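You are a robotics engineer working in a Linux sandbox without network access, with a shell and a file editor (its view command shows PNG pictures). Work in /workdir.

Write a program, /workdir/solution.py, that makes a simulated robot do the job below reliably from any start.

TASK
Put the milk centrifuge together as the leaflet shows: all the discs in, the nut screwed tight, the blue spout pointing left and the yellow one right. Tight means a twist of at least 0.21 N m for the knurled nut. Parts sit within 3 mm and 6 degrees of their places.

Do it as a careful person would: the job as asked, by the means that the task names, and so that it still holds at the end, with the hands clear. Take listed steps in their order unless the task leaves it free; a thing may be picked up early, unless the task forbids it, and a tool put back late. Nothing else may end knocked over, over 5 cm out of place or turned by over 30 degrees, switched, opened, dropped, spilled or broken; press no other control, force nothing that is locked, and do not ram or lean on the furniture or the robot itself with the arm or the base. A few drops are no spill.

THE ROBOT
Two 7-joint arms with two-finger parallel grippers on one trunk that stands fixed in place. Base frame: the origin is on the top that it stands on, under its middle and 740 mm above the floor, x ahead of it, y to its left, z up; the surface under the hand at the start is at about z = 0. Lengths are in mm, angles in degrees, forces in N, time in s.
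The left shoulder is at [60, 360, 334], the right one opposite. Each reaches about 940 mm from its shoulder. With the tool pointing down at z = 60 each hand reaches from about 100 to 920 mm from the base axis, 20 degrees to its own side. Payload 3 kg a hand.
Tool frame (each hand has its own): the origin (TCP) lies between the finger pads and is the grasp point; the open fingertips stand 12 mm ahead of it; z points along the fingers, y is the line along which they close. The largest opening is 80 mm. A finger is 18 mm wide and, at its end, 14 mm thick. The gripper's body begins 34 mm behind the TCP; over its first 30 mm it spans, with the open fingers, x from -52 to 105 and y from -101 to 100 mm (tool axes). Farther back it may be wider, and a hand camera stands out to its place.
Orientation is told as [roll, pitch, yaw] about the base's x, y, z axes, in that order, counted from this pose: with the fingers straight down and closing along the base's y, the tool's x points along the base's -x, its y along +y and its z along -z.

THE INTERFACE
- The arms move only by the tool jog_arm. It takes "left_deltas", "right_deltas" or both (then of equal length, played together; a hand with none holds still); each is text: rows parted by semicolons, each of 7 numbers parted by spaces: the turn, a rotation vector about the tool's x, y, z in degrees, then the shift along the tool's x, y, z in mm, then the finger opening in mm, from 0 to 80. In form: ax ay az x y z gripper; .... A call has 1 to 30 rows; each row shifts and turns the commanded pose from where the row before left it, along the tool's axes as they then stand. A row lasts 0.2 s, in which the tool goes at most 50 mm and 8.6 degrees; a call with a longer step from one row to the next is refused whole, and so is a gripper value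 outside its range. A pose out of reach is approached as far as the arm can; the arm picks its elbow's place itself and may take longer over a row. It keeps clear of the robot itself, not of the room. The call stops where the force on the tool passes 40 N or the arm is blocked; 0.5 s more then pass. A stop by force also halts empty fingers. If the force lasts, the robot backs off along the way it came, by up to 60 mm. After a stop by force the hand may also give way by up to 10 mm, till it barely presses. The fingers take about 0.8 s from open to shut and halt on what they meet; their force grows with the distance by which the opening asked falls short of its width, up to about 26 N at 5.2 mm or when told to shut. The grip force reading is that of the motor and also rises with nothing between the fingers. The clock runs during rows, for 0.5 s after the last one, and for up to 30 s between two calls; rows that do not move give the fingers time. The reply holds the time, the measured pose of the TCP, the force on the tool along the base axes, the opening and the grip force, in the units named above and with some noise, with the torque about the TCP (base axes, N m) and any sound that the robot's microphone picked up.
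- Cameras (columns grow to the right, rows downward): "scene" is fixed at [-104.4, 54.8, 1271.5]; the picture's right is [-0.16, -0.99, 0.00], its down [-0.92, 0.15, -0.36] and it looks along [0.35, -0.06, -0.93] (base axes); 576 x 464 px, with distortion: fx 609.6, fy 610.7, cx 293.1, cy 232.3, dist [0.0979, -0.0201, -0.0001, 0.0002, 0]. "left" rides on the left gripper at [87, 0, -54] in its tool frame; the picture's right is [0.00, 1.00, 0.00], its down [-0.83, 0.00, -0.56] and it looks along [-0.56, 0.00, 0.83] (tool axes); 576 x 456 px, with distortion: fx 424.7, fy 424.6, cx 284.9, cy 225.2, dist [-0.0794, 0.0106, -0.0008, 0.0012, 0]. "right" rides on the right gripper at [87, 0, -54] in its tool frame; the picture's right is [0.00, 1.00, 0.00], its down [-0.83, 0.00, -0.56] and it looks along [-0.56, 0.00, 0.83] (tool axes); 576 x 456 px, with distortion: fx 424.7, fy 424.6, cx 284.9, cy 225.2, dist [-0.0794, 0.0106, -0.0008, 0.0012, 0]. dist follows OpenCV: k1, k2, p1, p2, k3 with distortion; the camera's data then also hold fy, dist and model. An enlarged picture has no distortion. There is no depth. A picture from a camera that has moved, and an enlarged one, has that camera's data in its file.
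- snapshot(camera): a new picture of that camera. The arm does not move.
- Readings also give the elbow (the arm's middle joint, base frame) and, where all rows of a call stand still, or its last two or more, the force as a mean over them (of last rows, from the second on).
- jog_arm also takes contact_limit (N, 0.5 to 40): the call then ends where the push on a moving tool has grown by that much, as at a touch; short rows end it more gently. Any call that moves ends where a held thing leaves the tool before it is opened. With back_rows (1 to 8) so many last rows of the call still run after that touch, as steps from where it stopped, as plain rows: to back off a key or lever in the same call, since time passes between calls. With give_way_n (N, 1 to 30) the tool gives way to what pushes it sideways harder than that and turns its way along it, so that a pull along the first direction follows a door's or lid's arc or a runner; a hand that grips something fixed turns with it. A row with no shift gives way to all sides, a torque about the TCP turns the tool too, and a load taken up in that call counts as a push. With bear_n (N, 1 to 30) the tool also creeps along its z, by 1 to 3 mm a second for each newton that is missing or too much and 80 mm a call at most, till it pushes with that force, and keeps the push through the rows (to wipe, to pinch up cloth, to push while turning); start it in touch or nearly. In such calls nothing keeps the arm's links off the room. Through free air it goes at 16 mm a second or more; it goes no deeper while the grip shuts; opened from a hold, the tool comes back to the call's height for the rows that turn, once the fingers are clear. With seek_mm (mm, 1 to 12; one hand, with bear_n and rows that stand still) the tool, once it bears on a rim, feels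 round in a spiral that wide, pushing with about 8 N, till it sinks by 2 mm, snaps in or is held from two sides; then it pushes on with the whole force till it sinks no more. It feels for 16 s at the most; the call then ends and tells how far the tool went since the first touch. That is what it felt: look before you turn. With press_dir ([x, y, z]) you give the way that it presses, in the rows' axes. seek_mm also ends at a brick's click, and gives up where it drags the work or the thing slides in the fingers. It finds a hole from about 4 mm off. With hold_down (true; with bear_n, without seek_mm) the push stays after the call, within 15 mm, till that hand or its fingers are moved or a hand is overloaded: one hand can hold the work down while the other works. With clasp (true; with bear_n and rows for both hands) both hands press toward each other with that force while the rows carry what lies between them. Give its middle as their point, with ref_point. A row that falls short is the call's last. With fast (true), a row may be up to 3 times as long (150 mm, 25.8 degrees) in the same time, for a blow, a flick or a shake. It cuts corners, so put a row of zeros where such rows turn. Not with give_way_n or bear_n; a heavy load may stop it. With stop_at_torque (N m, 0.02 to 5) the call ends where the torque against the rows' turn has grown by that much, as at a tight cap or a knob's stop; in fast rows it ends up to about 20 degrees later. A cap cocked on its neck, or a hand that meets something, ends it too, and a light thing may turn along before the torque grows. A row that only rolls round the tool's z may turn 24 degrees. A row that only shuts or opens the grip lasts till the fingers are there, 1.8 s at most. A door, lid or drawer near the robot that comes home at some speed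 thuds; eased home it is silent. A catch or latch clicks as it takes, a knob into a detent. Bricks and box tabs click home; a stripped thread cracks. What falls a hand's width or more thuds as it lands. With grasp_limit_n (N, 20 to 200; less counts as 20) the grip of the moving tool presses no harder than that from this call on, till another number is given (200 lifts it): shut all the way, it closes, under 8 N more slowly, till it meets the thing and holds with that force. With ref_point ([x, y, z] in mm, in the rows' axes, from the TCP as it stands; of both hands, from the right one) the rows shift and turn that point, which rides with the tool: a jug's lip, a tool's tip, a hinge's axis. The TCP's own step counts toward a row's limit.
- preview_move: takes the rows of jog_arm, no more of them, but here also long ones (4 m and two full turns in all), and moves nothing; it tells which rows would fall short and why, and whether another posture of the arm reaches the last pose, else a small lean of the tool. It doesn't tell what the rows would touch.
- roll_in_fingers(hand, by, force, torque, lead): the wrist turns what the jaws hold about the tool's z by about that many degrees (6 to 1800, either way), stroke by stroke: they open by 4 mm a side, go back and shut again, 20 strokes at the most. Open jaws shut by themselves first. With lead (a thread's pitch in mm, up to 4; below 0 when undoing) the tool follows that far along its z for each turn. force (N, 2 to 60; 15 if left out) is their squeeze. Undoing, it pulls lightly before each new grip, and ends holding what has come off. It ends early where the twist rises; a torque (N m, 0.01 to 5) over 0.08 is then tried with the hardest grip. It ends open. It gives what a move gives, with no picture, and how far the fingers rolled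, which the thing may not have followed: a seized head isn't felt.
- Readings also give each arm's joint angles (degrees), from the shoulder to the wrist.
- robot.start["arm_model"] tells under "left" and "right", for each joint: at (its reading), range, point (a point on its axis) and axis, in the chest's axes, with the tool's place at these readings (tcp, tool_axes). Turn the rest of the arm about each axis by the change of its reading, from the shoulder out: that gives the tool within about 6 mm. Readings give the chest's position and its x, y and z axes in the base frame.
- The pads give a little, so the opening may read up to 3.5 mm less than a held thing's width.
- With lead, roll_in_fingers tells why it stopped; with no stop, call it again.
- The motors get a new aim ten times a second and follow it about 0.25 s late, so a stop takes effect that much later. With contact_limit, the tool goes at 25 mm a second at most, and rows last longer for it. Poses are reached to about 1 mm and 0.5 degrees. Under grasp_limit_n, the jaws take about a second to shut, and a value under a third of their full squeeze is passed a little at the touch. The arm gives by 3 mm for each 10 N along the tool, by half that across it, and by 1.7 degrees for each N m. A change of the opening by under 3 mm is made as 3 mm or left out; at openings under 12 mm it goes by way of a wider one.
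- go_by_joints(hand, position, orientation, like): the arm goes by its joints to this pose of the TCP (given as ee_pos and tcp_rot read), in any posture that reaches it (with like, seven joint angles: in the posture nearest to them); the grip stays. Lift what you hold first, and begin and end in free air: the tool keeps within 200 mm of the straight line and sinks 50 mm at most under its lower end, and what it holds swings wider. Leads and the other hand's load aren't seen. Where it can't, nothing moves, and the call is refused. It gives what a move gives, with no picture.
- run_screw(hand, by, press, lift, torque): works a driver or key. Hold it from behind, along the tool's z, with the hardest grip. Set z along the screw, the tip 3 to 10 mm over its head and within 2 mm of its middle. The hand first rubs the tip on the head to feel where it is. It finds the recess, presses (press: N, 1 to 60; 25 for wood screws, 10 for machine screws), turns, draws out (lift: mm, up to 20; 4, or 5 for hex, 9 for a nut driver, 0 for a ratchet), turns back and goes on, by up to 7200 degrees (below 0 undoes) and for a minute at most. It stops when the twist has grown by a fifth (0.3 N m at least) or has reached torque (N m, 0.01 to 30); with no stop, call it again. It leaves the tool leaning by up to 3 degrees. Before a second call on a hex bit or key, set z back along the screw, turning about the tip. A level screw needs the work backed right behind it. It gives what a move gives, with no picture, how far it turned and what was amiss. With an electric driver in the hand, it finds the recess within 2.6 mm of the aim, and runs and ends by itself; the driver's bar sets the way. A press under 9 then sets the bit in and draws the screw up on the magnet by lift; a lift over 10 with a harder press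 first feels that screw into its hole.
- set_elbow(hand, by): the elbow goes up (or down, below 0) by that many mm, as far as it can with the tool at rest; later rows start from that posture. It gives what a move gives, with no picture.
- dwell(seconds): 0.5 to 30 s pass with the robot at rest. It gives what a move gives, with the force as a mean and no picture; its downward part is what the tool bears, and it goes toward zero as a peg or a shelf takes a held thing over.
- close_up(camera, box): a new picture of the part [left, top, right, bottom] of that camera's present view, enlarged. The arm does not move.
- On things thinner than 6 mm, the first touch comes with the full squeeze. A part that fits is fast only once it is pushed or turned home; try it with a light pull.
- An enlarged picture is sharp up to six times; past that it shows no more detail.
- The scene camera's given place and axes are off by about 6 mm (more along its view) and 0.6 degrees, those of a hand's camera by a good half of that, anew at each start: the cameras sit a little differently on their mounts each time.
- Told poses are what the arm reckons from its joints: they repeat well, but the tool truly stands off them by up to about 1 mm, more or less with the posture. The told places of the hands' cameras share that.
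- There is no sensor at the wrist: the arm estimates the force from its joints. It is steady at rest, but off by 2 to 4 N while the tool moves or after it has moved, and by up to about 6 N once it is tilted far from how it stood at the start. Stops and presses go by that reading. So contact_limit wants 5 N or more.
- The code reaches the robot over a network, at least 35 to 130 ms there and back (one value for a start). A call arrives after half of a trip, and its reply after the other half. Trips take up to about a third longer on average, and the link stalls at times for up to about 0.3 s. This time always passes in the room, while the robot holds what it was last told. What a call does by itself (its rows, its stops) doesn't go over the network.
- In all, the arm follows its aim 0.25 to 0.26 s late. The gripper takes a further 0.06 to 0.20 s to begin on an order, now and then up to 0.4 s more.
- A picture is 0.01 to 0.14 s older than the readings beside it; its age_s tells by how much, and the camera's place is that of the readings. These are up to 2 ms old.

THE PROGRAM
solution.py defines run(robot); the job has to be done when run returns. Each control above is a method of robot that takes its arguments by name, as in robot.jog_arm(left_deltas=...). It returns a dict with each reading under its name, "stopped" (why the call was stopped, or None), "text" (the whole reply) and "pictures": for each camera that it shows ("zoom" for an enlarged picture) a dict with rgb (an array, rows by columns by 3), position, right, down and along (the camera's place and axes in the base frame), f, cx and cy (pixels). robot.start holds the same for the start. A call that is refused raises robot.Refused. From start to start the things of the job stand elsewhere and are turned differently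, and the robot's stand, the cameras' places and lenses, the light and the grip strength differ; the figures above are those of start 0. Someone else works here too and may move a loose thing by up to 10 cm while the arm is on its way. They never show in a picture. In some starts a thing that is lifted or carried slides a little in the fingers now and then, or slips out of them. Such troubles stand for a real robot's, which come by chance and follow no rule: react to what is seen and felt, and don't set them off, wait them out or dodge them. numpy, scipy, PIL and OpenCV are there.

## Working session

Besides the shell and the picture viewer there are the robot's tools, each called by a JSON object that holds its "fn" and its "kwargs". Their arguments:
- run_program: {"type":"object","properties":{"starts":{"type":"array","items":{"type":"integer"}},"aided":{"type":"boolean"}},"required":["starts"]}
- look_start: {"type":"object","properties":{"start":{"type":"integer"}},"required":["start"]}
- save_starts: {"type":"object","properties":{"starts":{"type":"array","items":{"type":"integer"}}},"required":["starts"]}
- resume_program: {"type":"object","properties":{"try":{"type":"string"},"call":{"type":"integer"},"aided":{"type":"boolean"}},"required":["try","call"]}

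Start 0 reads:
time: 0.0
left_ee_pos: [580.9, 202.9, 397.7]
left_tcp_rot: [0.0, 0.0, 0.0]
left_force: [0.0, 0.0, 0.0]
left_ft_torque: [0.0, 0.0, 0.0]
left_width: 80.0
left_grip_force: 0.1
left_joint angles: [11.6, -2.9, 5.0, 112.2, 0.3, 70.7, 16.6]
left_elbow: [123.1, 340.1, 654.0]
right_ee_pos: [410.0, -313.2, 380.0]
right_tcp_rot: [0.0, 0.0, 0.1]
right_force: [0.0, 0.0, 0.0]
right_ft_torque: [0.0, 0.0, 0.0]
right_width: 80.0
right_grip_force: 0.0
right_joint angles: [2.1, -37.2, 4.7, 146.3, 3.0, 70.8, 4.8]
right_elbow: [-66.0, -357.9, 636.2]
chest position: [0.2, 0.2, 334.0]
chest axes: [[1.0, 0.0, 0.0], [0.0, 1.0, 0.0], [0.0, 0.0, 1.0]]
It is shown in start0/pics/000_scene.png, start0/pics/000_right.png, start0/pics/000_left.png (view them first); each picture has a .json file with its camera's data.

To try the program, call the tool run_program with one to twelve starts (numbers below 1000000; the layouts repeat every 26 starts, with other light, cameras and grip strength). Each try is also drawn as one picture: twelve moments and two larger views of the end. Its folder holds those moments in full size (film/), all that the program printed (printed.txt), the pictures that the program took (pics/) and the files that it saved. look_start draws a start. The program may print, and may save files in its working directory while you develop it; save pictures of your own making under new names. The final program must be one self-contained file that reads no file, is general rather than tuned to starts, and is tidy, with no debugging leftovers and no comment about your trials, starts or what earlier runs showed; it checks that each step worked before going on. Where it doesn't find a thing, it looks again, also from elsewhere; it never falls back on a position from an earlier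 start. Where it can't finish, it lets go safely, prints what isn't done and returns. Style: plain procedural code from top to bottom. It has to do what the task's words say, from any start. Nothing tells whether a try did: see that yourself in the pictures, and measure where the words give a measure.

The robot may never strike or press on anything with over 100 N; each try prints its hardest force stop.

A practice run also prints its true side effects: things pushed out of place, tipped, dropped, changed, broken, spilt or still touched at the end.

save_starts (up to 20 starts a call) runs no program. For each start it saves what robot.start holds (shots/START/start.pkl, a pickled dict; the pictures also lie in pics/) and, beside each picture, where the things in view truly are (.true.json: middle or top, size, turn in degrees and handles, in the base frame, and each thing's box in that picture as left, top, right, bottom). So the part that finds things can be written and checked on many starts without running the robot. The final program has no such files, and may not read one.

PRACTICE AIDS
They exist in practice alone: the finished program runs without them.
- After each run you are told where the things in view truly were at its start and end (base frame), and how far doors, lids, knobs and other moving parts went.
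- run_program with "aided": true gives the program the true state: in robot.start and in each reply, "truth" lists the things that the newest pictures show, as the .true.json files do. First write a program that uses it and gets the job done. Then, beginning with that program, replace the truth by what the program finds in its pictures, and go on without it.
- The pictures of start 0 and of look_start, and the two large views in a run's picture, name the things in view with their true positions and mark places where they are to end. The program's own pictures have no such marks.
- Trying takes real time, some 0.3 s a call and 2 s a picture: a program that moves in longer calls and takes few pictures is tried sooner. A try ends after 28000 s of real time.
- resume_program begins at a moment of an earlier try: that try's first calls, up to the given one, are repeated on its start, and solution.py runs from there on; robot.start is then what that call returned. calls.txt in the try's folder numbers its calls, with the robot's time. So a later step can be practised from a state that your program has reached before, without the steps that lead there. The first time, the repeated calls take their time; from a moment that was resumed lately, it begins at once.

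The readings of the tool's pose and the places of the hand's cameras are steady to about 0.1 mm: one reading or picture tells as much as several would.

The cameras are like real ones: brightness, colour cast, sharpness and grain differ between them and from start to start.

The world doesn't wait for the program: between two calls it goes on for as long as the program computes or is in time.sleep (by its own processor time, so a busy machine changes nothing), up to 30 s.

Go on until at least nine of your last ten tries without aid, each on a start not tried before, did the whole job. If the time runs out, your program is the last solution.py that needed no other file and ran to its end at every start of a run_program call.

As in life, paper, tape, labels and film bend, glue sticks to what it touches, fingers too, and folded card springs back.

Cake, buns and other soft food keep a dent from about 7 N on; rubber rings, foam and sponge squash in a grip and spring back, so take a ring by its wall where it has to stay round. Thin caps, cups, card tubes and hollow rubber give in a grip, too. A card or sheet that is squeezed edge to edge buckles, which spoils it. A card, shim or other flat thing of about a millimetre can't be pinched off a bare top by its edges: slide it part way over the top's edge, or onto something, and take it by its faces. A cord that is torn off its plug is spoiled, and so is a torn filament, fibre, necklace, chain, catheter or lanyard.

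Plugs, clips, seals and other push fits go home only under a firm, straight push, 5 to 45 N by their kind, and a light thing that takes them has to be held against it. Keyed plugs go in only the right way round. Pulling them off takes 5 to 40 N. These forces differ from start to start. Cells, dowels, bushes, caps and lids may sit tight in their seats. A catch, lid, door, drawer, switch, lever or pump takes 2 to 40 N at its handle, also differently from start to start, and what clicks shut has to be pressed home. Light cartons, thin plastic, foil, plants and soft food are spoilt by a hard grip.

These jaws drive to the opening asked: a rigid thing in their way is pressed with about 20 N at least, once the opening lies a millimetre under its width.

```bash
cd /workdir; ls -laR . | head -60; cat start0/pics/*.json; nproc; free -g; python3 -V
```

```text
.:
total 16
drwxr-xr-x  4 agent agent 4096 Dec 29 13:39 .
drwxr-xr-x 22 root  root  4096 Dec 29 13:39 ..
drwxr-xr-x  2 agent agent 4096 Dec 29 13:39 pics
drwxr-xr-x  3 agent agent 4096 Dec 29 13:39 start0

./pics:
total 8
drwxr-xr-x 2 agent agent 4096 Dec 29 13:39 .
drwxr-xr-x 4 agent agent 4096 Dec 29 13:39 ..

./start0:
total 12
drwxr-xr-x 3 agent agent 4096 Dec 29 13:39 .
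drwxr-xr-x 4 agent agent 4096 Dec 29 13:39 ..
drwxr-xr-x 2 agent agent 4096 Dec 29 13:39 pics

./start0/pics:
total 996
drwxr-xr-x 2 agent agent   4096 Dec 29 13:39 .
drwxr-xr-x 3 agent agent   4096 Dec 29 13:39 ..
-rw-r--r-- 1 agent agent    272 Jan  1  1970 000_left.json
-rw-r--r-- 1 agent agent 304906 Jan  1  1970 000_left.png
-rw-r--r-- 1 agent agent    271 Jan  1  1970 000_right.json
-rw-r--r-- 1 agent agent 304355 Jan  1  1970 000_right.png
-rw-r--r-- 1 agent agent    274 Jan  1  1970 000_scene.json
-rw-r--r-- 1 agent agent 381194 Jan  1  1970 000_scene.png
{"position": [494.2, 202.5, 451.2], "right": [-0.0013, 1.0, -0.0016], "down": [0.8269, 0.002, 0.5623], "along": [0.5623, -0.0006, -0.8269], "f": 424.7, "cx": 284.9, "cy": 225.2, "fy": 424.6, "dist": [-0.0794, 0.0106, -0.0008, 0.0012, 0], "model": "radial", "age_s": 0.027}{"position": [323.1, -313.9, 433.8], "right": [-0.0023, 1.0, -0.0017], "down": [0.827, 0.0028, 0.5623], "along": [0.5623, -0.0002, -0.827], "f": 424.7, "cx": 284.9, "cy": 225.2, "fy": 424.6, "dist": [-0.0794, 0.0106, -0.0008, 0.0012, 0], "model": "radial", "age_s": 0.04}{"position": [-104.4, 54.8, 1271.5], "right": [-0.1563, -0.9877, 0.0], "down": [-0.9224, 0.146, -0.3577], "along": [0.3533, -0.0559, -0.9338], "f": 609.6, "cx": 293.1, "cy": 232.3, "fy": 610.7, "dist": [0.0979, -0.0201, -0.0001, 0.0002, 0], "model": "radial", "age_s": 0.07}2
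               total        used        free      shared  buff/cache   available
Mem:               3           0           3           0           0           3
Swap:              0           0           0
Python 3.13.15
```

View /workdir/start0/pics/000_scene.png

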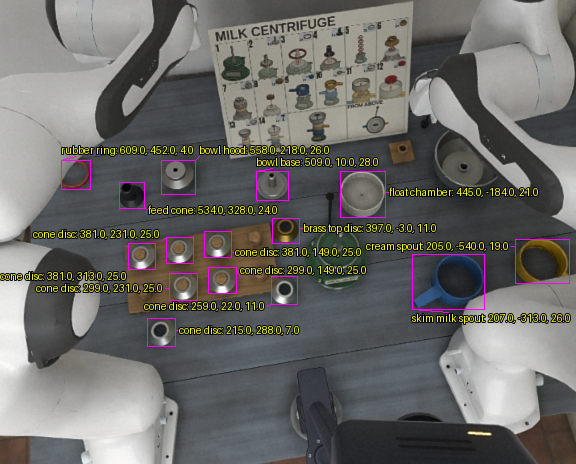

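View /workdir/start0/pics/000_right.png

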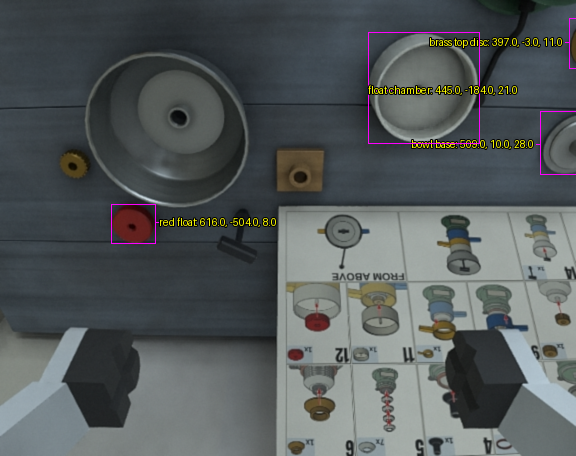

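View /workdir/start0/pics/000_left.png

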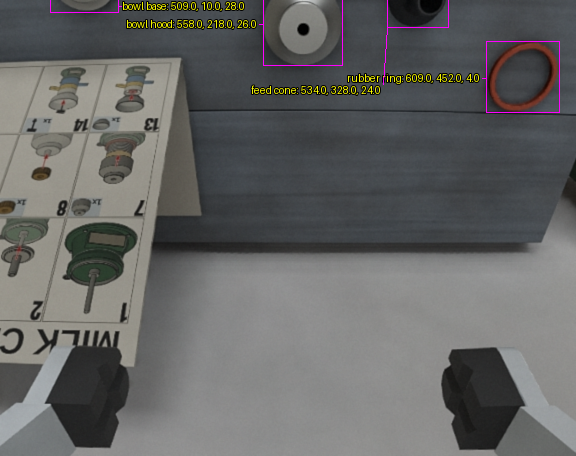

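{"fn": "save_starts", "kwargs": {"starts": [0,1,2,3,4,5,6,7,8,9,10,11,12,13,14,15,16,17,18,19]}}

```text
shots/0: start.pkl, pics/000_scene.true.json, pics/000_right.true.json, pics/000_left.true.json
shots/1: start.pkl, pics/000_scene.true.json, pics/000_right.true.json, pics/000_left.true.json
shots/2: start.pkl, pics/000_scene.true.json, pics/000_right.true.json, pics/000_left.true.json
shots/3: start.pkl, pics/000_scene.true.json, pics/000_right.true.json, pics/000_left.true.json
shots/4: start.pkl, pics/000_scene.true.json, pics/000_right.true.json, pics/000_left.true.json
shots/5: start.pkl, pics/000_scene.true.json, pics/000_right.true.json, pics/000_left.true.json
shots/6: start.pkl, pics/000_scene.true.json, pics/000_right.true.json, pics/000_left.true.json
shots/7: start.pkl, pics/000_scene.true.json, pics/000_right.true.json, pics/000_left.true.json
shots/8: start.pkl, pics/000_scene.true.json, pics/000_right.true.json, pics/000_left.true.json
shots/9: start.pkl, pics/000_scene.true.json, pics/000_right.true.json, pics/000_left.true.json
shots/10: start.pkl, pics/000_scene.true.json, pics/000_right.true.json, pics/000_left.true.json
shots/11: start.pkl, pics/000_scene.true.json, pics/000_right.true.json, pics/000_left.true.json
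shots/12: start.pkl, pics/000_scene.true.json, pics/000_right.true.json, pics/000_left.true.json
shots/13: start.pkl, pics/000_scene.true.json, pics/000_right.true.json, pics/000_left.true.json
shots/14: start.pkl, pics/000_scene.true.json, pics/000_right.true.json, pics/000_left.true.json
shots/15: start.pkl, pics/000_scene.true.json, pics/000_right.true.json, pics/000_left.true.json
shots/16: start.pkl, pics/000_scene.true.json, pics/000_right.true.json, pics/000_left.true.json
shots/17: start.pkl, pics/000_scene.true.json, pics/000_right.true.json, pics/000_left.true.json
shots/18: start.pkl, pics/000_scene.true.json, pics/000_right.true.json, pics/000_left.true.json
shots/19: start.pkl, pics/000_scene.true.json, pics/000_right.true.json, pics/000_left.true.json
```

```bash
cd /workdir; cat > solution.py <<'EOF'
import numpy as np
from PIL import Image
def run(robot):
    print(robot.start.keys())
    for k,v in robot.start.items():
        if k not in ('pictures',): print(k, v)
    print([m for m in dir(robot) if not m.startswith('_')])
    for i,box in enumerate([[205,0,420,165],[210,20,310,100],[260,15,360,95],[315,10,415,90],[215,85,315,165],[270,75,370,155],[320,65,420,145],[290,200,390,300],[120,220,310,350]]):
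        r=robot.close_up(camera='scene',box=box)
        p=r['pictures']['zoom']
        print({k:v for k,v in p.items() if k!='rgb'}, p['rgb'].shape)
    print(r.keys()); print(r['text'])
EOF
```

```text
(no output)
```

{"fn": "run_program", "kwargs": {"starts": [0], "aided": true}}

```text
start 0: the program ran to its end; ended at 1 s after 9 calls; force stops 0; side effects: none; picture: runs/002_start0/film.png
truly, at the start (base frame, mm): bowl base middle [509.0, 10.0, 28.0], turned 114.0 degrees; rubber ring middle [609.0, 452.0, 4.0], turned 42.0 degrees; feed cone middle [534.0, 328.0, 24.0], turned -1.0 degrees; cone disc middle [215.0, 288.0, 7.0], turned 165.0 degrees; cone disc middle [299.0, 231.0, 25.0], turned -90.0 degrees; cone disc middle [299.0, 149.0, 25.0], turned -90.0 degrees; cone disc middle [259.0, 22.0, 11.0], turned 141.0 degrees; cone disc middle [381.0, 313.0, 25.0], turned -90.0 degrees; cone disc middle [381.0, 231.0, 25.0], turned -90.0 degrees; cone disc middle [381.0, 149.0, 25.0], turned -90.0 degrees; brass top disc middle [397.0, -3.0, 11.0], turned -42.0 degrees; bowl hood middle [558.0, 218.0, 26.0], turned -132.0 degrees; skim milk spout middle [207.0, -313.0, 26.0], turned -69.0 degrees; cream spout middle [205.0, -540.0, 19.0], turned -143.0 degrees; float chamber middle [445.0, -184.0, 21.0], turned -143.0 degrees; red float middle [616.0, -504.0, 8.0], turned 138.0 degrees
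truly, at the end (base frame, mm): bowl base middle [509.0, 10.0, 28.0], turned 114.0 degrees; rubber ring middle [609.0, 452.0, 4.0], turned 42.0 degrees; feed cone middle [534.0, 328.0, 24.0], turned -1.0 degrees; cone disc middle [215.0, 288.0, 7.0], turned 165.0 degrees; cone disc middle [299.0, 231.0, 25.0], turned -90.0 degrees; cone disc middle [299.0, 149.0, 25.0], turned -90.0 degrees; cone disc middle [259.0, 22.0, 11.0], turned 141.0 degrees; cone disc middle [381.0, 313.0, 25.0], turned -90.0 degrees; cone disc middle [381.0, 231.0, 25.0], turned -90.0 degrees; cone disc middle [381.0, 149.0, 25.0], turned -90.0 degrees; brass top disc middle [397.0, -3.0, 11.0], turned -42.0 degrees; bowl hood middle [558.0, 218.0, 26.0], turned -132.0 degrees; skim milk spout middle [207.0, -313.0, 26.0], turned -69.0 degrees; cream spout middle [205.0, -540.0, 19.0], turned -143.0 degrees; float chamber middle [445.0, -184.0, 21.0], turned -143.0 degrees; red float middle [616.0, -504.0, 8.0], turned 138.0 degrees
ool_axes': [[-1.0, -0.001, -0.0003], [-0.001, 1.0, -0.0004], [0.0003, -0.0004, -1.0]]}}
['Refused', 'start']
{'position': array([-104.4,   54.8, 1271.5]), 'right': array([-0.1563, -0.9877,  0.    ]), 'down': array([-0.9224,  0.146 , -0.3577]), 'along': array([ 0.3533, -0.0559, -0.9338]), 'f': 1640.7, 'cx': 236.2, 'cy': 620.9, 'age_s': 0.073} (461, 576, 3)
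{'position': array([-104.4,   54.8, 1271.5]), 'right': array([-0.1563, -0.9877,  0.    ]), 'down': array([-0.9224,  0.146 , -0.3577]), 'along': array([ 0.3533, -0.0559, -0.9338]), 'f': 3531.4, 'cx': 478.5, 'cy': 1217.3, 'age_s': 0.086} (461, 576, 3)
{'position': array([-104.4,   54.8, 1271.5]), 'right': array([-0.1563, -0.9877,  0.    ]), 'down': array([-0.9224,  0.146 , -0.3577]), 'along': array([ 0.3533, -0.0559, -0.9338]), 'f': 3531.4, 'cx': 190.7, 'cy': 1245.6, 'age_s': 0.099} (461, 576, 3)
{'position': array([-104.4,   54.8, 1271.5]), 'right': array([-0.1563, -0.9877,  0.    ]), 'down': array([-0.9224,  0.146 , -0.3577]), 'along': array([ 0.3533, -0.0559, -0.9338]), 'f': 3539.9, 'cx': -125.7, 'cy': 1275.3, 'age_s': 0.112} (461, 576, 3)
{'position': array([-104.4,   54.8, 1271.5]), 'right': array([-0.1563, -0.9877,  0.    ]), 'down': array([-0.9224,  0.146 , -0.3577]), 'along': array([ 0.3533, -0.0559, -0.9338]), 'f': 3520.0, 'cx': 449.6, 'cy': 845.8, 'age_s': 0.116} (461, 576, 3)
{'position': array([-104.4,   54.8, 1271.5]), 'right': array([-0.1563, -0.9877,  0.    ]), 'down': array([-0.9224,  0.146 , -0.3577]), 'along': array([ 0.3533, -0.0559, -0.9338]), 'f': 3520.0, 'cx': 133.2, 'cy': 902.8, 'age_s': 0.062} (461, 576, 3)
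{'position': array([-104.4,   54.8, 1271.5]), 'right': array([-0.1563, -0.9877,  0.    ]), 'down': array([-0.9224,  0.146 , -0.3577]), 'along': array([ 0.3533, -0.0559, -0.9338]), 'f': 3531.4, 'cx': -154.7, 'cy': 961.3, 'age_s': 0.075} (461, 576, 3)
{'position': array([-104.4,   54.8, 1271.5]), 'right': array([-0.1563, -0.9877,  0.    ]), 'down': array([-0.9224,  0.146 , -0.3577]), 'along': array([ 0.3533, -0.0559, -0.9338]), 'f': 2818.3, 'cx': 71.7, 'cy': 148.8, 'age_s': 0.078} (461, 576, 3)
{'position': array([-104.4,   54.8, 1271.5]), 'right': array([-0.1563, -0.9877,  0.    ]), 'down': array([-0.9224,  0.146 , -0.3577]), 'along': array([ 0.3533, -0.0559, -0.9338]), 'f': 1860.9, 'cx': 524.3, 'cy': 70.4, 'age_s': 0.101} (461, 576, 3)
dict_keys(['stopped', 'text', '3.05 times; it has an f, cx and cy of its own', 'truth', 'pictures'])
3.05 times; it has an f, cx and cy of its own
```

```bash
cd /workdir; ls -R runs | head -50; cat runs/002_start0/printed.txt | cut -c1-3000 | head -40; cat shots/0/pics/000_scene.true.json
```

```text
runs:
002_start0

runs/002_start0:
calls.txt
film
film.png
pics
printed.txt
solution.py

runs/002_start0/film:
00_0s.png
01_0s.png
02_0s.png
03_0s.png
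04_0s.png
05_0s.png
06_1s.png
07_1s.png
08_1s.png
09_1s.png
10_1s.png
11_1s.png

runs/002_start0/pics:
000_left.json
000_left.png
000_right.json
000_right.png
000_scene.json
000_scene.png
001_zoom.json
001_zoom.png
002_zoom.json
002_zoom.png
003_zoom.json
003_zoom.png
004_zoom.json
004_zoom.png
005_zoom.json
005_zoom.png
006_zoom.json
006_zoom.png
007_zoom.json
007_zoom.png
008_zoom.json
008_zoom.png
009_zoom.json
009_zoom.png
dict_keys(['stopped', 'text', 'time', 'left_ee_pos', 'left_tcp_rot', 'left_force', 'left_ft_torque', 'left_width', 'left_grip_force', 'left_joint angles', 'left_elbow', 'right_ee_pos', 'right_tcp_rot', 'right_force', 'right_ft_torque', 'right_width', 'right_grip_force', 'right_joint angles', 'right_elbow', 'chest position', 'chest axes', 'truth', 'pictures', 'arm_model'])
stopped None
text time: 0.0
left_ee_pos: [580.9, 202.9, 397.7]
left_tcp_rot: [0.0, 0.0, 0.0]
left_force: [0.0, 0.0, 0.0]
left_ft_torque: [0.0, 0.0, 0.0]
left_width: 80.0
left_grip_force: 0.1
left_joint angles: [11.6, -2.9, 5.0, 112.2, 0.3, 70.7, 16.6]
left_elbow: [123.1, 340.1, 654.0]
right_ee_pos: [410.0, -313.2, 380.0]
right_tcp_rot: [0.0, 0.0, 0.1]
right_force: [0.0, 0.0, 0.0]
right_ft_torque: [0.0, 0.0, 0.0]
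right_width: 80.0
right_grip_force: 0.0
right_joint angles: [2.1, -37.2, 4.7, 146.3, 3.0, 70.8, 4.8]
right_elbow: [-66.0, -357.9, 636.2]
chest position: [0.2, 0.2, 334.0]
chest axes: [[1.0, 0.0, 0.0], [0.0, 1.0, 0.0], [0.0, 0.0, 1.0]]
time 0.0
left_ee_pos [580.9, 202.9, 397.7]
left_tcp_rot [0.0, 0.0, 0.0]
left_force [0.0, 0.0, 0.0]
left_ft_torque [0.0, 0.0, 0.0]
left_width 80.0
left_grip_force 0.1
left_joint angles [11.6, -2.9, 5.0, 112.2, 0.3, 70.7, 16.6]
left_elbow [123.1, 340.1, 654.0]
right_ee_pos [410.0, -313.2, 380.0]
right_tcp_rot [0.0, 0.0, 0.1]
right_force [0.0, 0.0, 0.0]
right_ft_torque [0.0, 0.0, 0.0]
right_width 80.0
right_grip_force 0.0
right_joint angles [2.1, -37.2, 4.7, 146.3, 3.0, 70.8, 4.8]
right_elbow [-66.0, -357.9, 636.2]
chest position [0.2, 0.2, 334.0]
chest axes [[1.0, 0.0, 0.0], [0.0, 1.0, 0.0], [0.0, 0.0, 1.0]]
{"time_s": 0.0, "things": [{"name": "bowl base", "centre": [509.0, 10.0, 28.0], "size": [72.0, 72.0, 56.0], "yaw": 114.0, "tilt": 0, "foot_top_z": [0.0, 56.0], "box": [256, 171, 288, 200]}, {"name": "rubber ring", "centre": [609.0, 452.0, 4.0], "size": [71.0, 71.0, 8.0], "yaw": 42.0, "tilt": 0, "foot_top_z": [0.0, 8.0], "box": [61, 160, 90, 189]}, {"name": "feed cone", "centre": [534.0, 328.0, 24.0], "size": [56.0, 56.0, 48.0], "yaw": -1.0, "tilt": 0, "foot_top_z": [0.0, 48.0], "box": [119, 182, 144, 208]}, {"name": "cone disc", "centre": [215.0, 288.0, 7.0], "size": [58.0, 58.0, 13.0], "yaw": 165.0, "tilt": 0, "foot_top_z": [0.0, 13.0], "box": [147, 318, 175, 346]}, {"name": "cone disc", "centre": [299.0, 231.0, 25.0], "size": [58.0, 58.0, 13.0], "yaw": -90.0, "tilt": 0, "foot_top_z": [18.0, 32.0], "box": [169, 273, 197, 300]}, {"name": "cone disc", "centre": [299.0, 149.0, 25.0], "size": [58.0, 58.0, 13.0], "yaw": -90.0, "tilt": 0, "foot_top_z":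 [18.0, 32.0], "box": [208, 267, 236, 293]}, {"name": "cone disc", "centre": [259.0, 22.0, 11.0], "size": [58.0, 58.0, 13.0], "yaw": 141.0, "tilt": 9, "foot_top_z": [0.0, 22.0], "box": [271, 276, 297, 304]}, {"name": "cone disc", "centre": [381.0, 313.0, 25.0], "size": [58.0, 58.0, 13.0], "yaw": -90.0, "tilt": 0, "foot_top_z": [18.0, 32.0], "box": [128, 243, 155, 269]}, {"name": "cone disc", "centre": [381.0, 231.0, 25.0], "size": [58.0, 58.0, 13.0], "yaw": -90.0, "tilt": 0, "foot_top_z": [18.0, 32.0], "box": [166, 237, 193, 263]}, {"name": "cone disc", "centre": [381.0, 149.0, 25.0], "size": [58.0, 58.0, 13.0], "yaw": -90.0, "tilt": 0, "foot_top_z": [18.0, 32.0], "box": [204, 231, 231, 257]}, {"name": "brass top disc", "centre": [397.0, -3.0, 11.0], "size": [58.0, 58.0, 22.0], "yaw": -42.0, "tilt": 0, "foot_top_z": [0.0, 22.0], "box": [272, 218, 299, 243]}, {"name": "bowl hood", "centre": [558.0, 218.0, 26.0], "size": [72.0, 72.0, 52.0], "yaw": -132.0, "tilt": 0, "foot_top_z": [0.0, 52.0], "box": [161, 160, 195, 194]}, {"name": "skim milk spout", "centre": [207.0, -313.0, 26.0], "size": [153.0, 97.0, 52.0], "yaw": -69.0, "tilt": 0, "foot_top_z": [0.0, 52.0], "box": [412, 254, 484, 309]}, {"name": "cream spout", "centre": [205.0, -540.0, 19.0], "size": [153.0, 97.0, 38.0], "yaw": -143.0, "tilt": 0, "foot_top_z": [0.0, 38.0], "box": [515, 239, 569, 283]}, {"name": "float chamber", "centre": [445.0, -184.0, 21.0], "size": [97.0, 97.0, 42.0], "yaw": -143.0, "tilt": 0, "foot_top_z": [0.0, 42.0], "box": [340, 171, 385, 217]}, {"name": "red float", "centre": [616.0, -504.0, 8.0], "size": [50.0, 50.0, 16.0], "yaw": 138.0, "tilt": 0, "foot_top_z": [0.0, 16.0]}]}
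```

View /workdir/runs/002_start0/film.png

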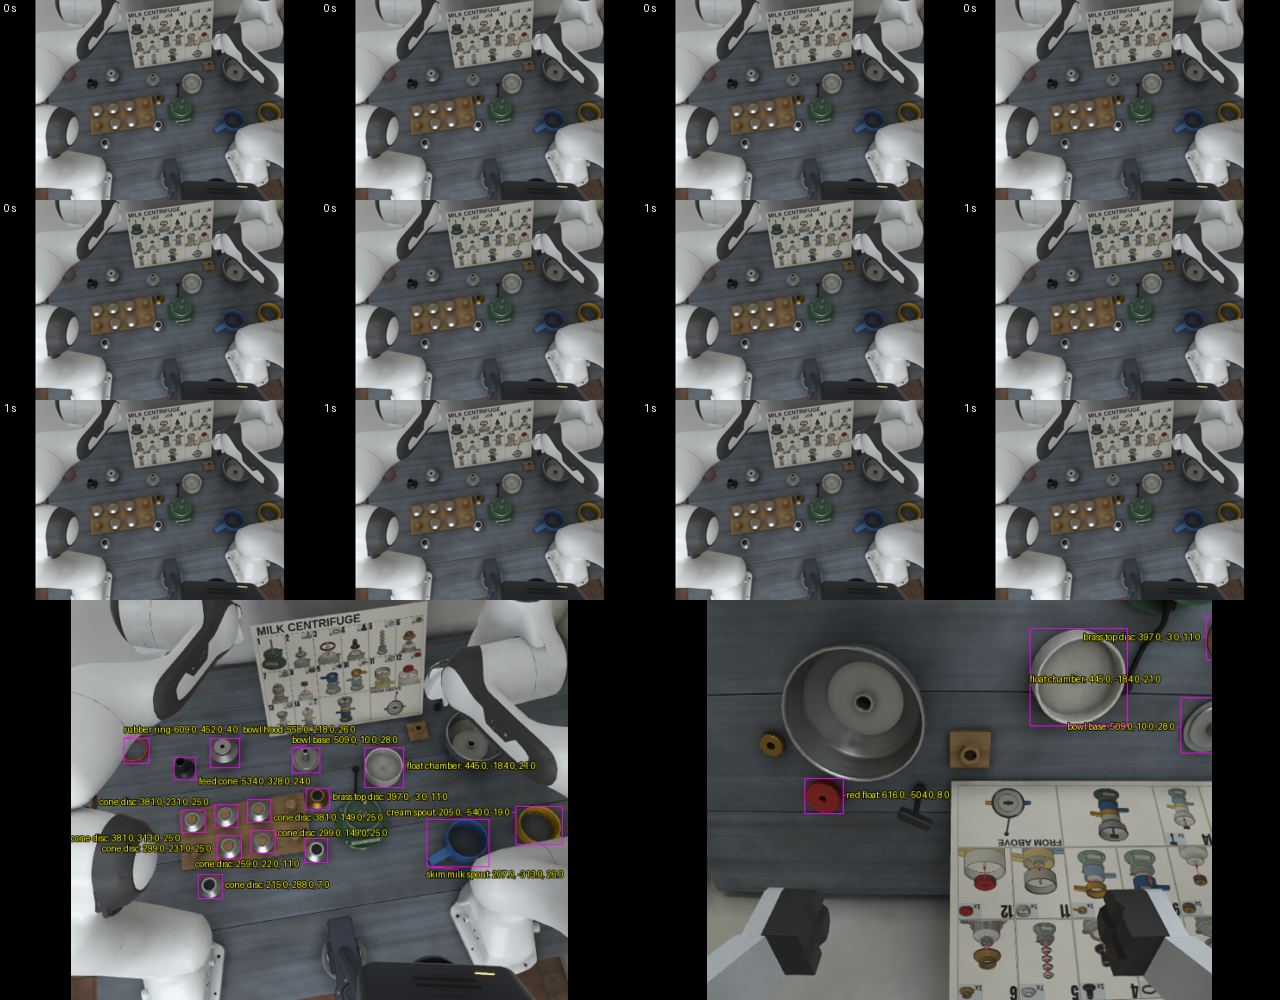

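```bash
cd /workdir; cat > mont.py <<'EOF'
import sys
from PIL import Image
def mont(files,out,cols=2,scale=1.0):
    ims=[Image.open(f).convert('RGB') for f in files]
    ims=[i.resize((int(i.width*scale),int(i.height*scale)),Image.LANCZOS) for i in ims]
    w=max(i.width for i in ims);h=max(i.height for i in ims)
    rows=(len(ims)+cols-1)//cols
    M=Image.new('RGB',(w*cols,h*rows))
    for k,i in enumerate(ims): M.paste(i,((k%cols)*w,(k//cols)*h))
    M.save(out)
if __name__=='__main__':
    mont(sys.argv[4:],sys.argv[1],int(sys.argv[2]),float(sys.argv[3]))
EOF
mkdir -p v; python3 mont.py v/a.png 3 1 runs/002_start0/pics/00[2-7]_zoom.png;python3 mont.py v/b.png 2 1 runs/002_start0/pics/00[89]_zoom.png
```

```text
(no output)
```

View /workdir/v/a.png

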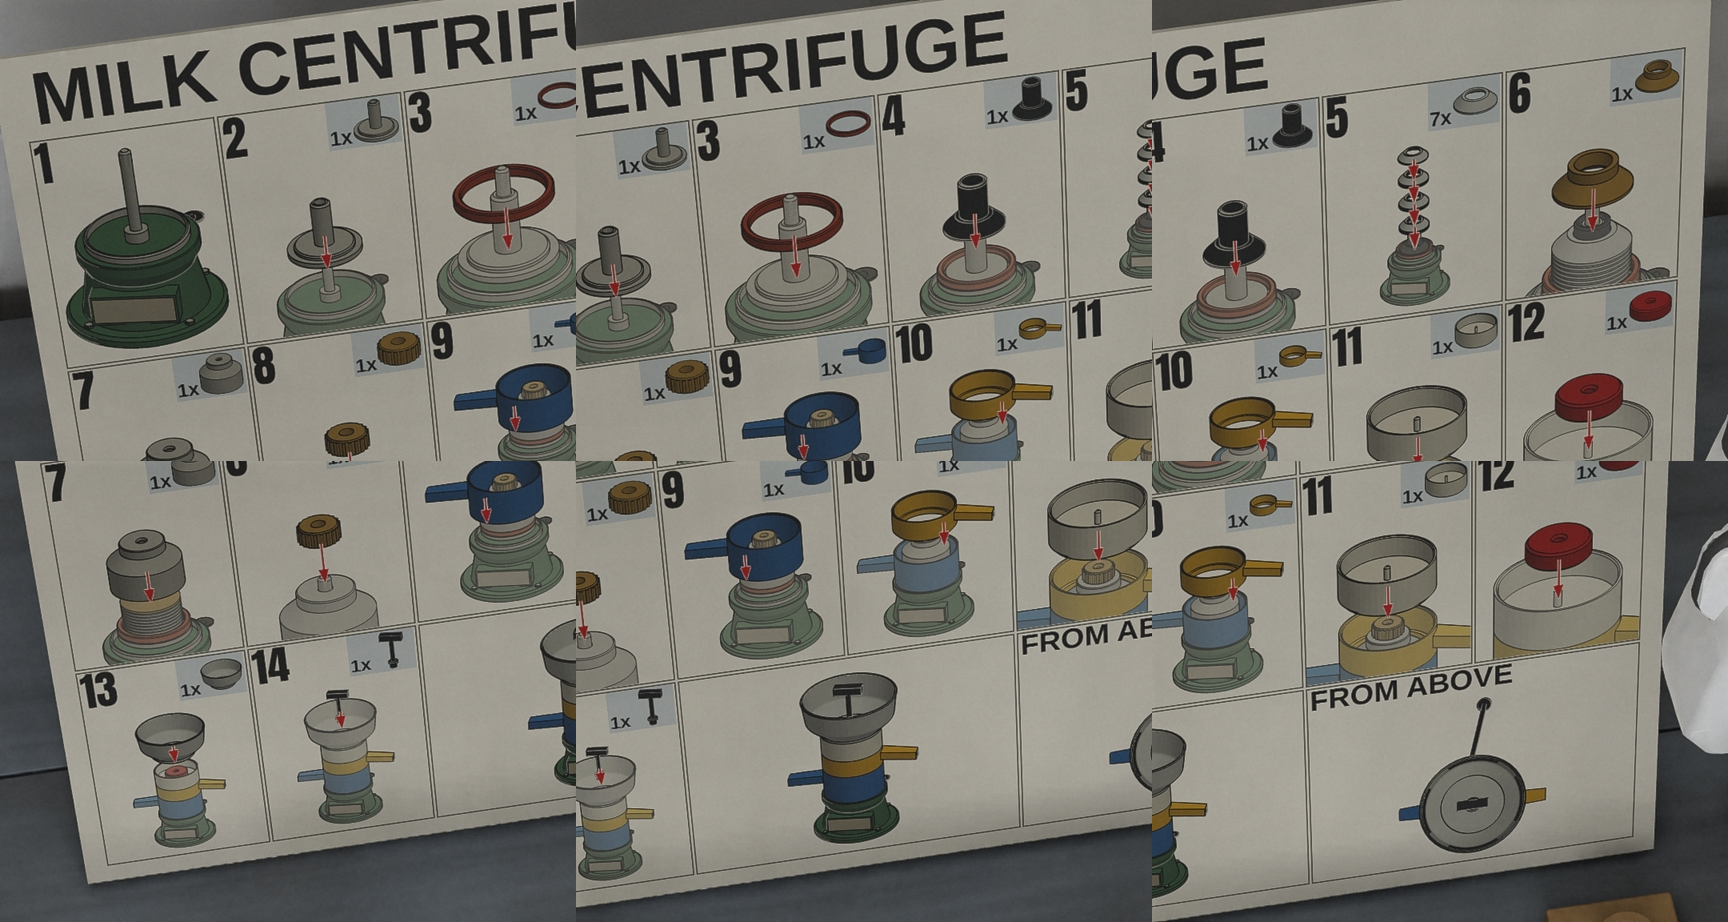

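View /workdir/v/b.png

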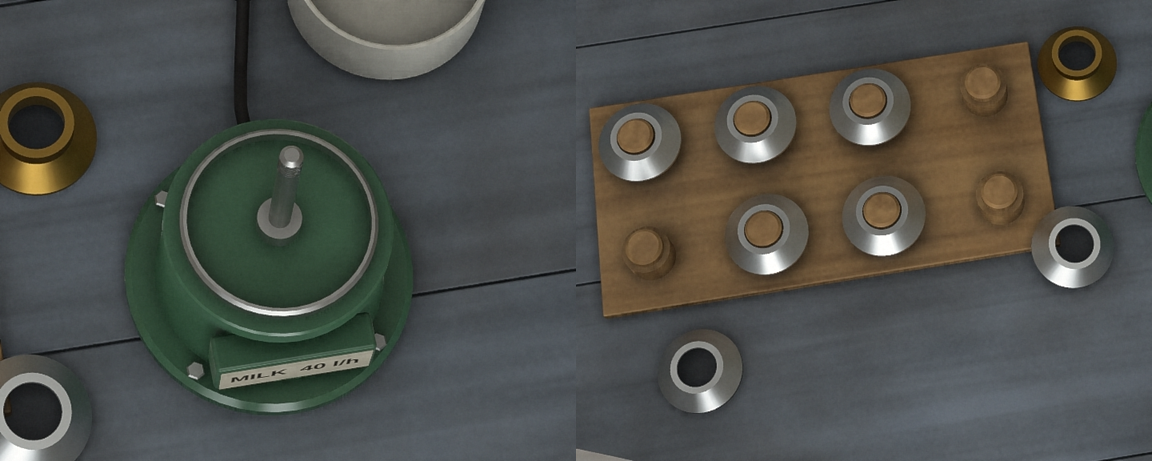

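```bash
cd /workdir; ls shots/1 shots/1/pics; python3 mont.py v/a.png 3 1 shots/{1,2,3,4,5,6,7,8,9}/pics/000_scene.png; python3 - <<'EOF'
import json,collections
for s in range(20):
    names=collections.Counter()
    for c in ('scene','left','right'):
        t=json.load(open(f'shots/{s}/pics/000_{c}.true.json'))
        if c=='scene':
            names.update(x['name'] for x in t['things'])
    print(s,len(t['things']),dict(names))
EOF
```

```text
shots/1:
pics
start.pkl

shots/1/pics:
000_left.json
000_left.png
000_left.true.json
000_right.json
000_right.png
000_right.true.json
000_scene.json
000_scene.png
000_scene.true.json
0 16 {'bowl base': 1, 'rubber ring': 1, 'feed cone': 1, 'cone disc': 7, 'brass top disc': 1, 'bowl hood': 1, 'skim milk spout': 1, 'cream spout': 1, 'float chamber': 1, 'red float': 1}
1 16 {'bowl base': 1, 'rubber ring': 1, 'feed cone': 1, 'cone disc': 7, 'brass top disc': 1, 'bowl hood': 1, 'skim milk spout': 1, 'cream spout': 1, 'float chamber': 1, 'red float': 1}
2 16 {'bowl base': 1, 'rubber ring': 1, 'feed cone': 1, 'cone disc': 7, 'brass top disc': 1, 'bowl hood': 1, 'skim milk spout': 1, 'cream spout': 1, 'float chamber': 1, 'red float': 1}
3 16 {'bowl base': 1, 'rubber ring': 1, 'feed cone': 1, 'cone disc': 7, 'brass top disc': 1, 'bowl hood': 1, 'skim milk spout': 1, 'cream spout': 1, 'float chamber': 1, 'red float': 1}
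4 16 {'bowl base': 1, 'rubber ring': 1, 'feed cone': 1, 'cone disc': 7, 'brass top disc': 1, 'bowl hood': 1, 'skim milk spout': 1, 'cream spout': 1, 'float chamber': 1, 'red float': 1}
5 16 {'bowl base': 1, 'rubber ring': 1, 'feed cone': 1, 'cone disc': 7, 'brass top disc': 1, 'bowl hood': 1, 'skim milk spout': 1, 'cream spout': 1, 'float chamber': 1, 'red float': 1}
6 16 {'bowl base': 1, 'rubber ring': 1, 'feed cone': 1, 'cone disc': 6, 'brass top disc': 1, 'bowl hood': 1, 'skim milk spout': 1, 'cream spout': 1, 'float chamber': 1, 'red float': 1, 'milk bowl': 1}
7 16 {'bowl base': 1, 'rubber ring': 1, 'feed cone': 1, 'cone disc': 7, 'brass top disc': 1, 'bowl hood': 1, 'skim milk spout': 1, 'float chamber': 1, 'red float': 1, 'milk bowl': 1}
8 16 {'bowl base': 1, 'rubber ring': 1, 'feed cone': 1, 'cone disc': 7, 'brass top disc': 1, 'bowl hood': 1, 'skim milk spout': 1, 'cream spout': 1, 'float chamber': 1, 'red float': 1}
9 16 {'bowl base': 1, 'rubber ring': 1, 'feed cone': 1, 'cone disc': 7, 'brass top disc': 1, 'bowl hood': 1, 'skim milk spout': 1, 'cream spout': 1, 'float chamber': 1, 'red float': 1}
10 16 {'bowl base': 1, 'rubber ring': 1, 'feed cone': 1, 'cone disc': 7, 'brass top disc': 1, 'bowl hood': 1, 'skim milk spout': 1, 'cream spout': 1, 'float chamber': 1, 'red float': 1}
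11 16 {'bowl base': 1, 'rubber ring': 1, 'feed cone': 1, 'cone disc': 7, 'brass top disc': 1, 'bowl hood': 1, 'skim milk spout': 1, 'cream spout': 1, 'float chamber': 1, 'red float': 1}
12 16 {'bowl base': 1, 'rubber ring': 1, 'feed cone': 1, 'cone disc': 7, 'brass top disc': 1, 'bowl hood': 1, 'skim milk spout': 1, 'cream spout': 1, 'float chamber': 1, 'red float': 1}
13 16 {'bowl base': 1, 'rubber ring': 1, 'feed cone': 1, 'cone disc': 7, 'brass top disc': 1, 'bowl hood': 1, 'skim milk spout': 1, 'float chamber': 1, 'red float': 1, 'milk bowl': 1}
14 16 {'bowl base': 1, 'rubber ring': 1, 'feed cone': 1, 'cone disc': 7, 'brass top disc': 1, 'bowl hood': 1, 'skim milk spout': 1, 'cream spout': 1, 'float chamber': 1, 'red float': 1}
15 16 {'bowl base': 1, 'rubber ring': 1, 'feed cone': 1, 'cone disc': 7, 'brass top disc': 1, 'bowl hood': 1, 'skim milk spout': 1, 'cream spout': 1, 'float chamber': 1, 'tap plug': 1}
16 16 {'bowl base': 1, 'rubber ring': 1, 'feed cone': 1, 'cone disc': 7, 'brass top disc': 1, 'bowl hood': 1, 'skim milk spout': 1, 'float chamber': 1, 'red float': 1, 'milk bowl': 1}
17 16 {'bowl base': 1, 'rubber ring': 1, 'feed cone': 1, 'cone disc': 7, 'brass top disc': 1, 'bowl hood': 1, 'skim milk spout': 1, 'cream spout': 1, 'float chamber': 1, 'milk bowl': 1}
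18 16 {'bowl base': 1, 'rubber ring': 1, 'feed cone': 1, 'cone disc': 7, 'brass top disc': 1, 'bowl hood': 1, 'skim milk spout': 1, 'float chamber': 1, 'red float': 1, 'milk bowl': 1}
19 16 {'bowl base': 1, 'rubber ring': 1, 'feed cone': 1, 'cone disc': 7, 'brass top disc': 1, 'bowl hood': 1, 'skim milk spout': 1, 'cream spout': 1, 'float chamber': 1, 'red float': 1}
```

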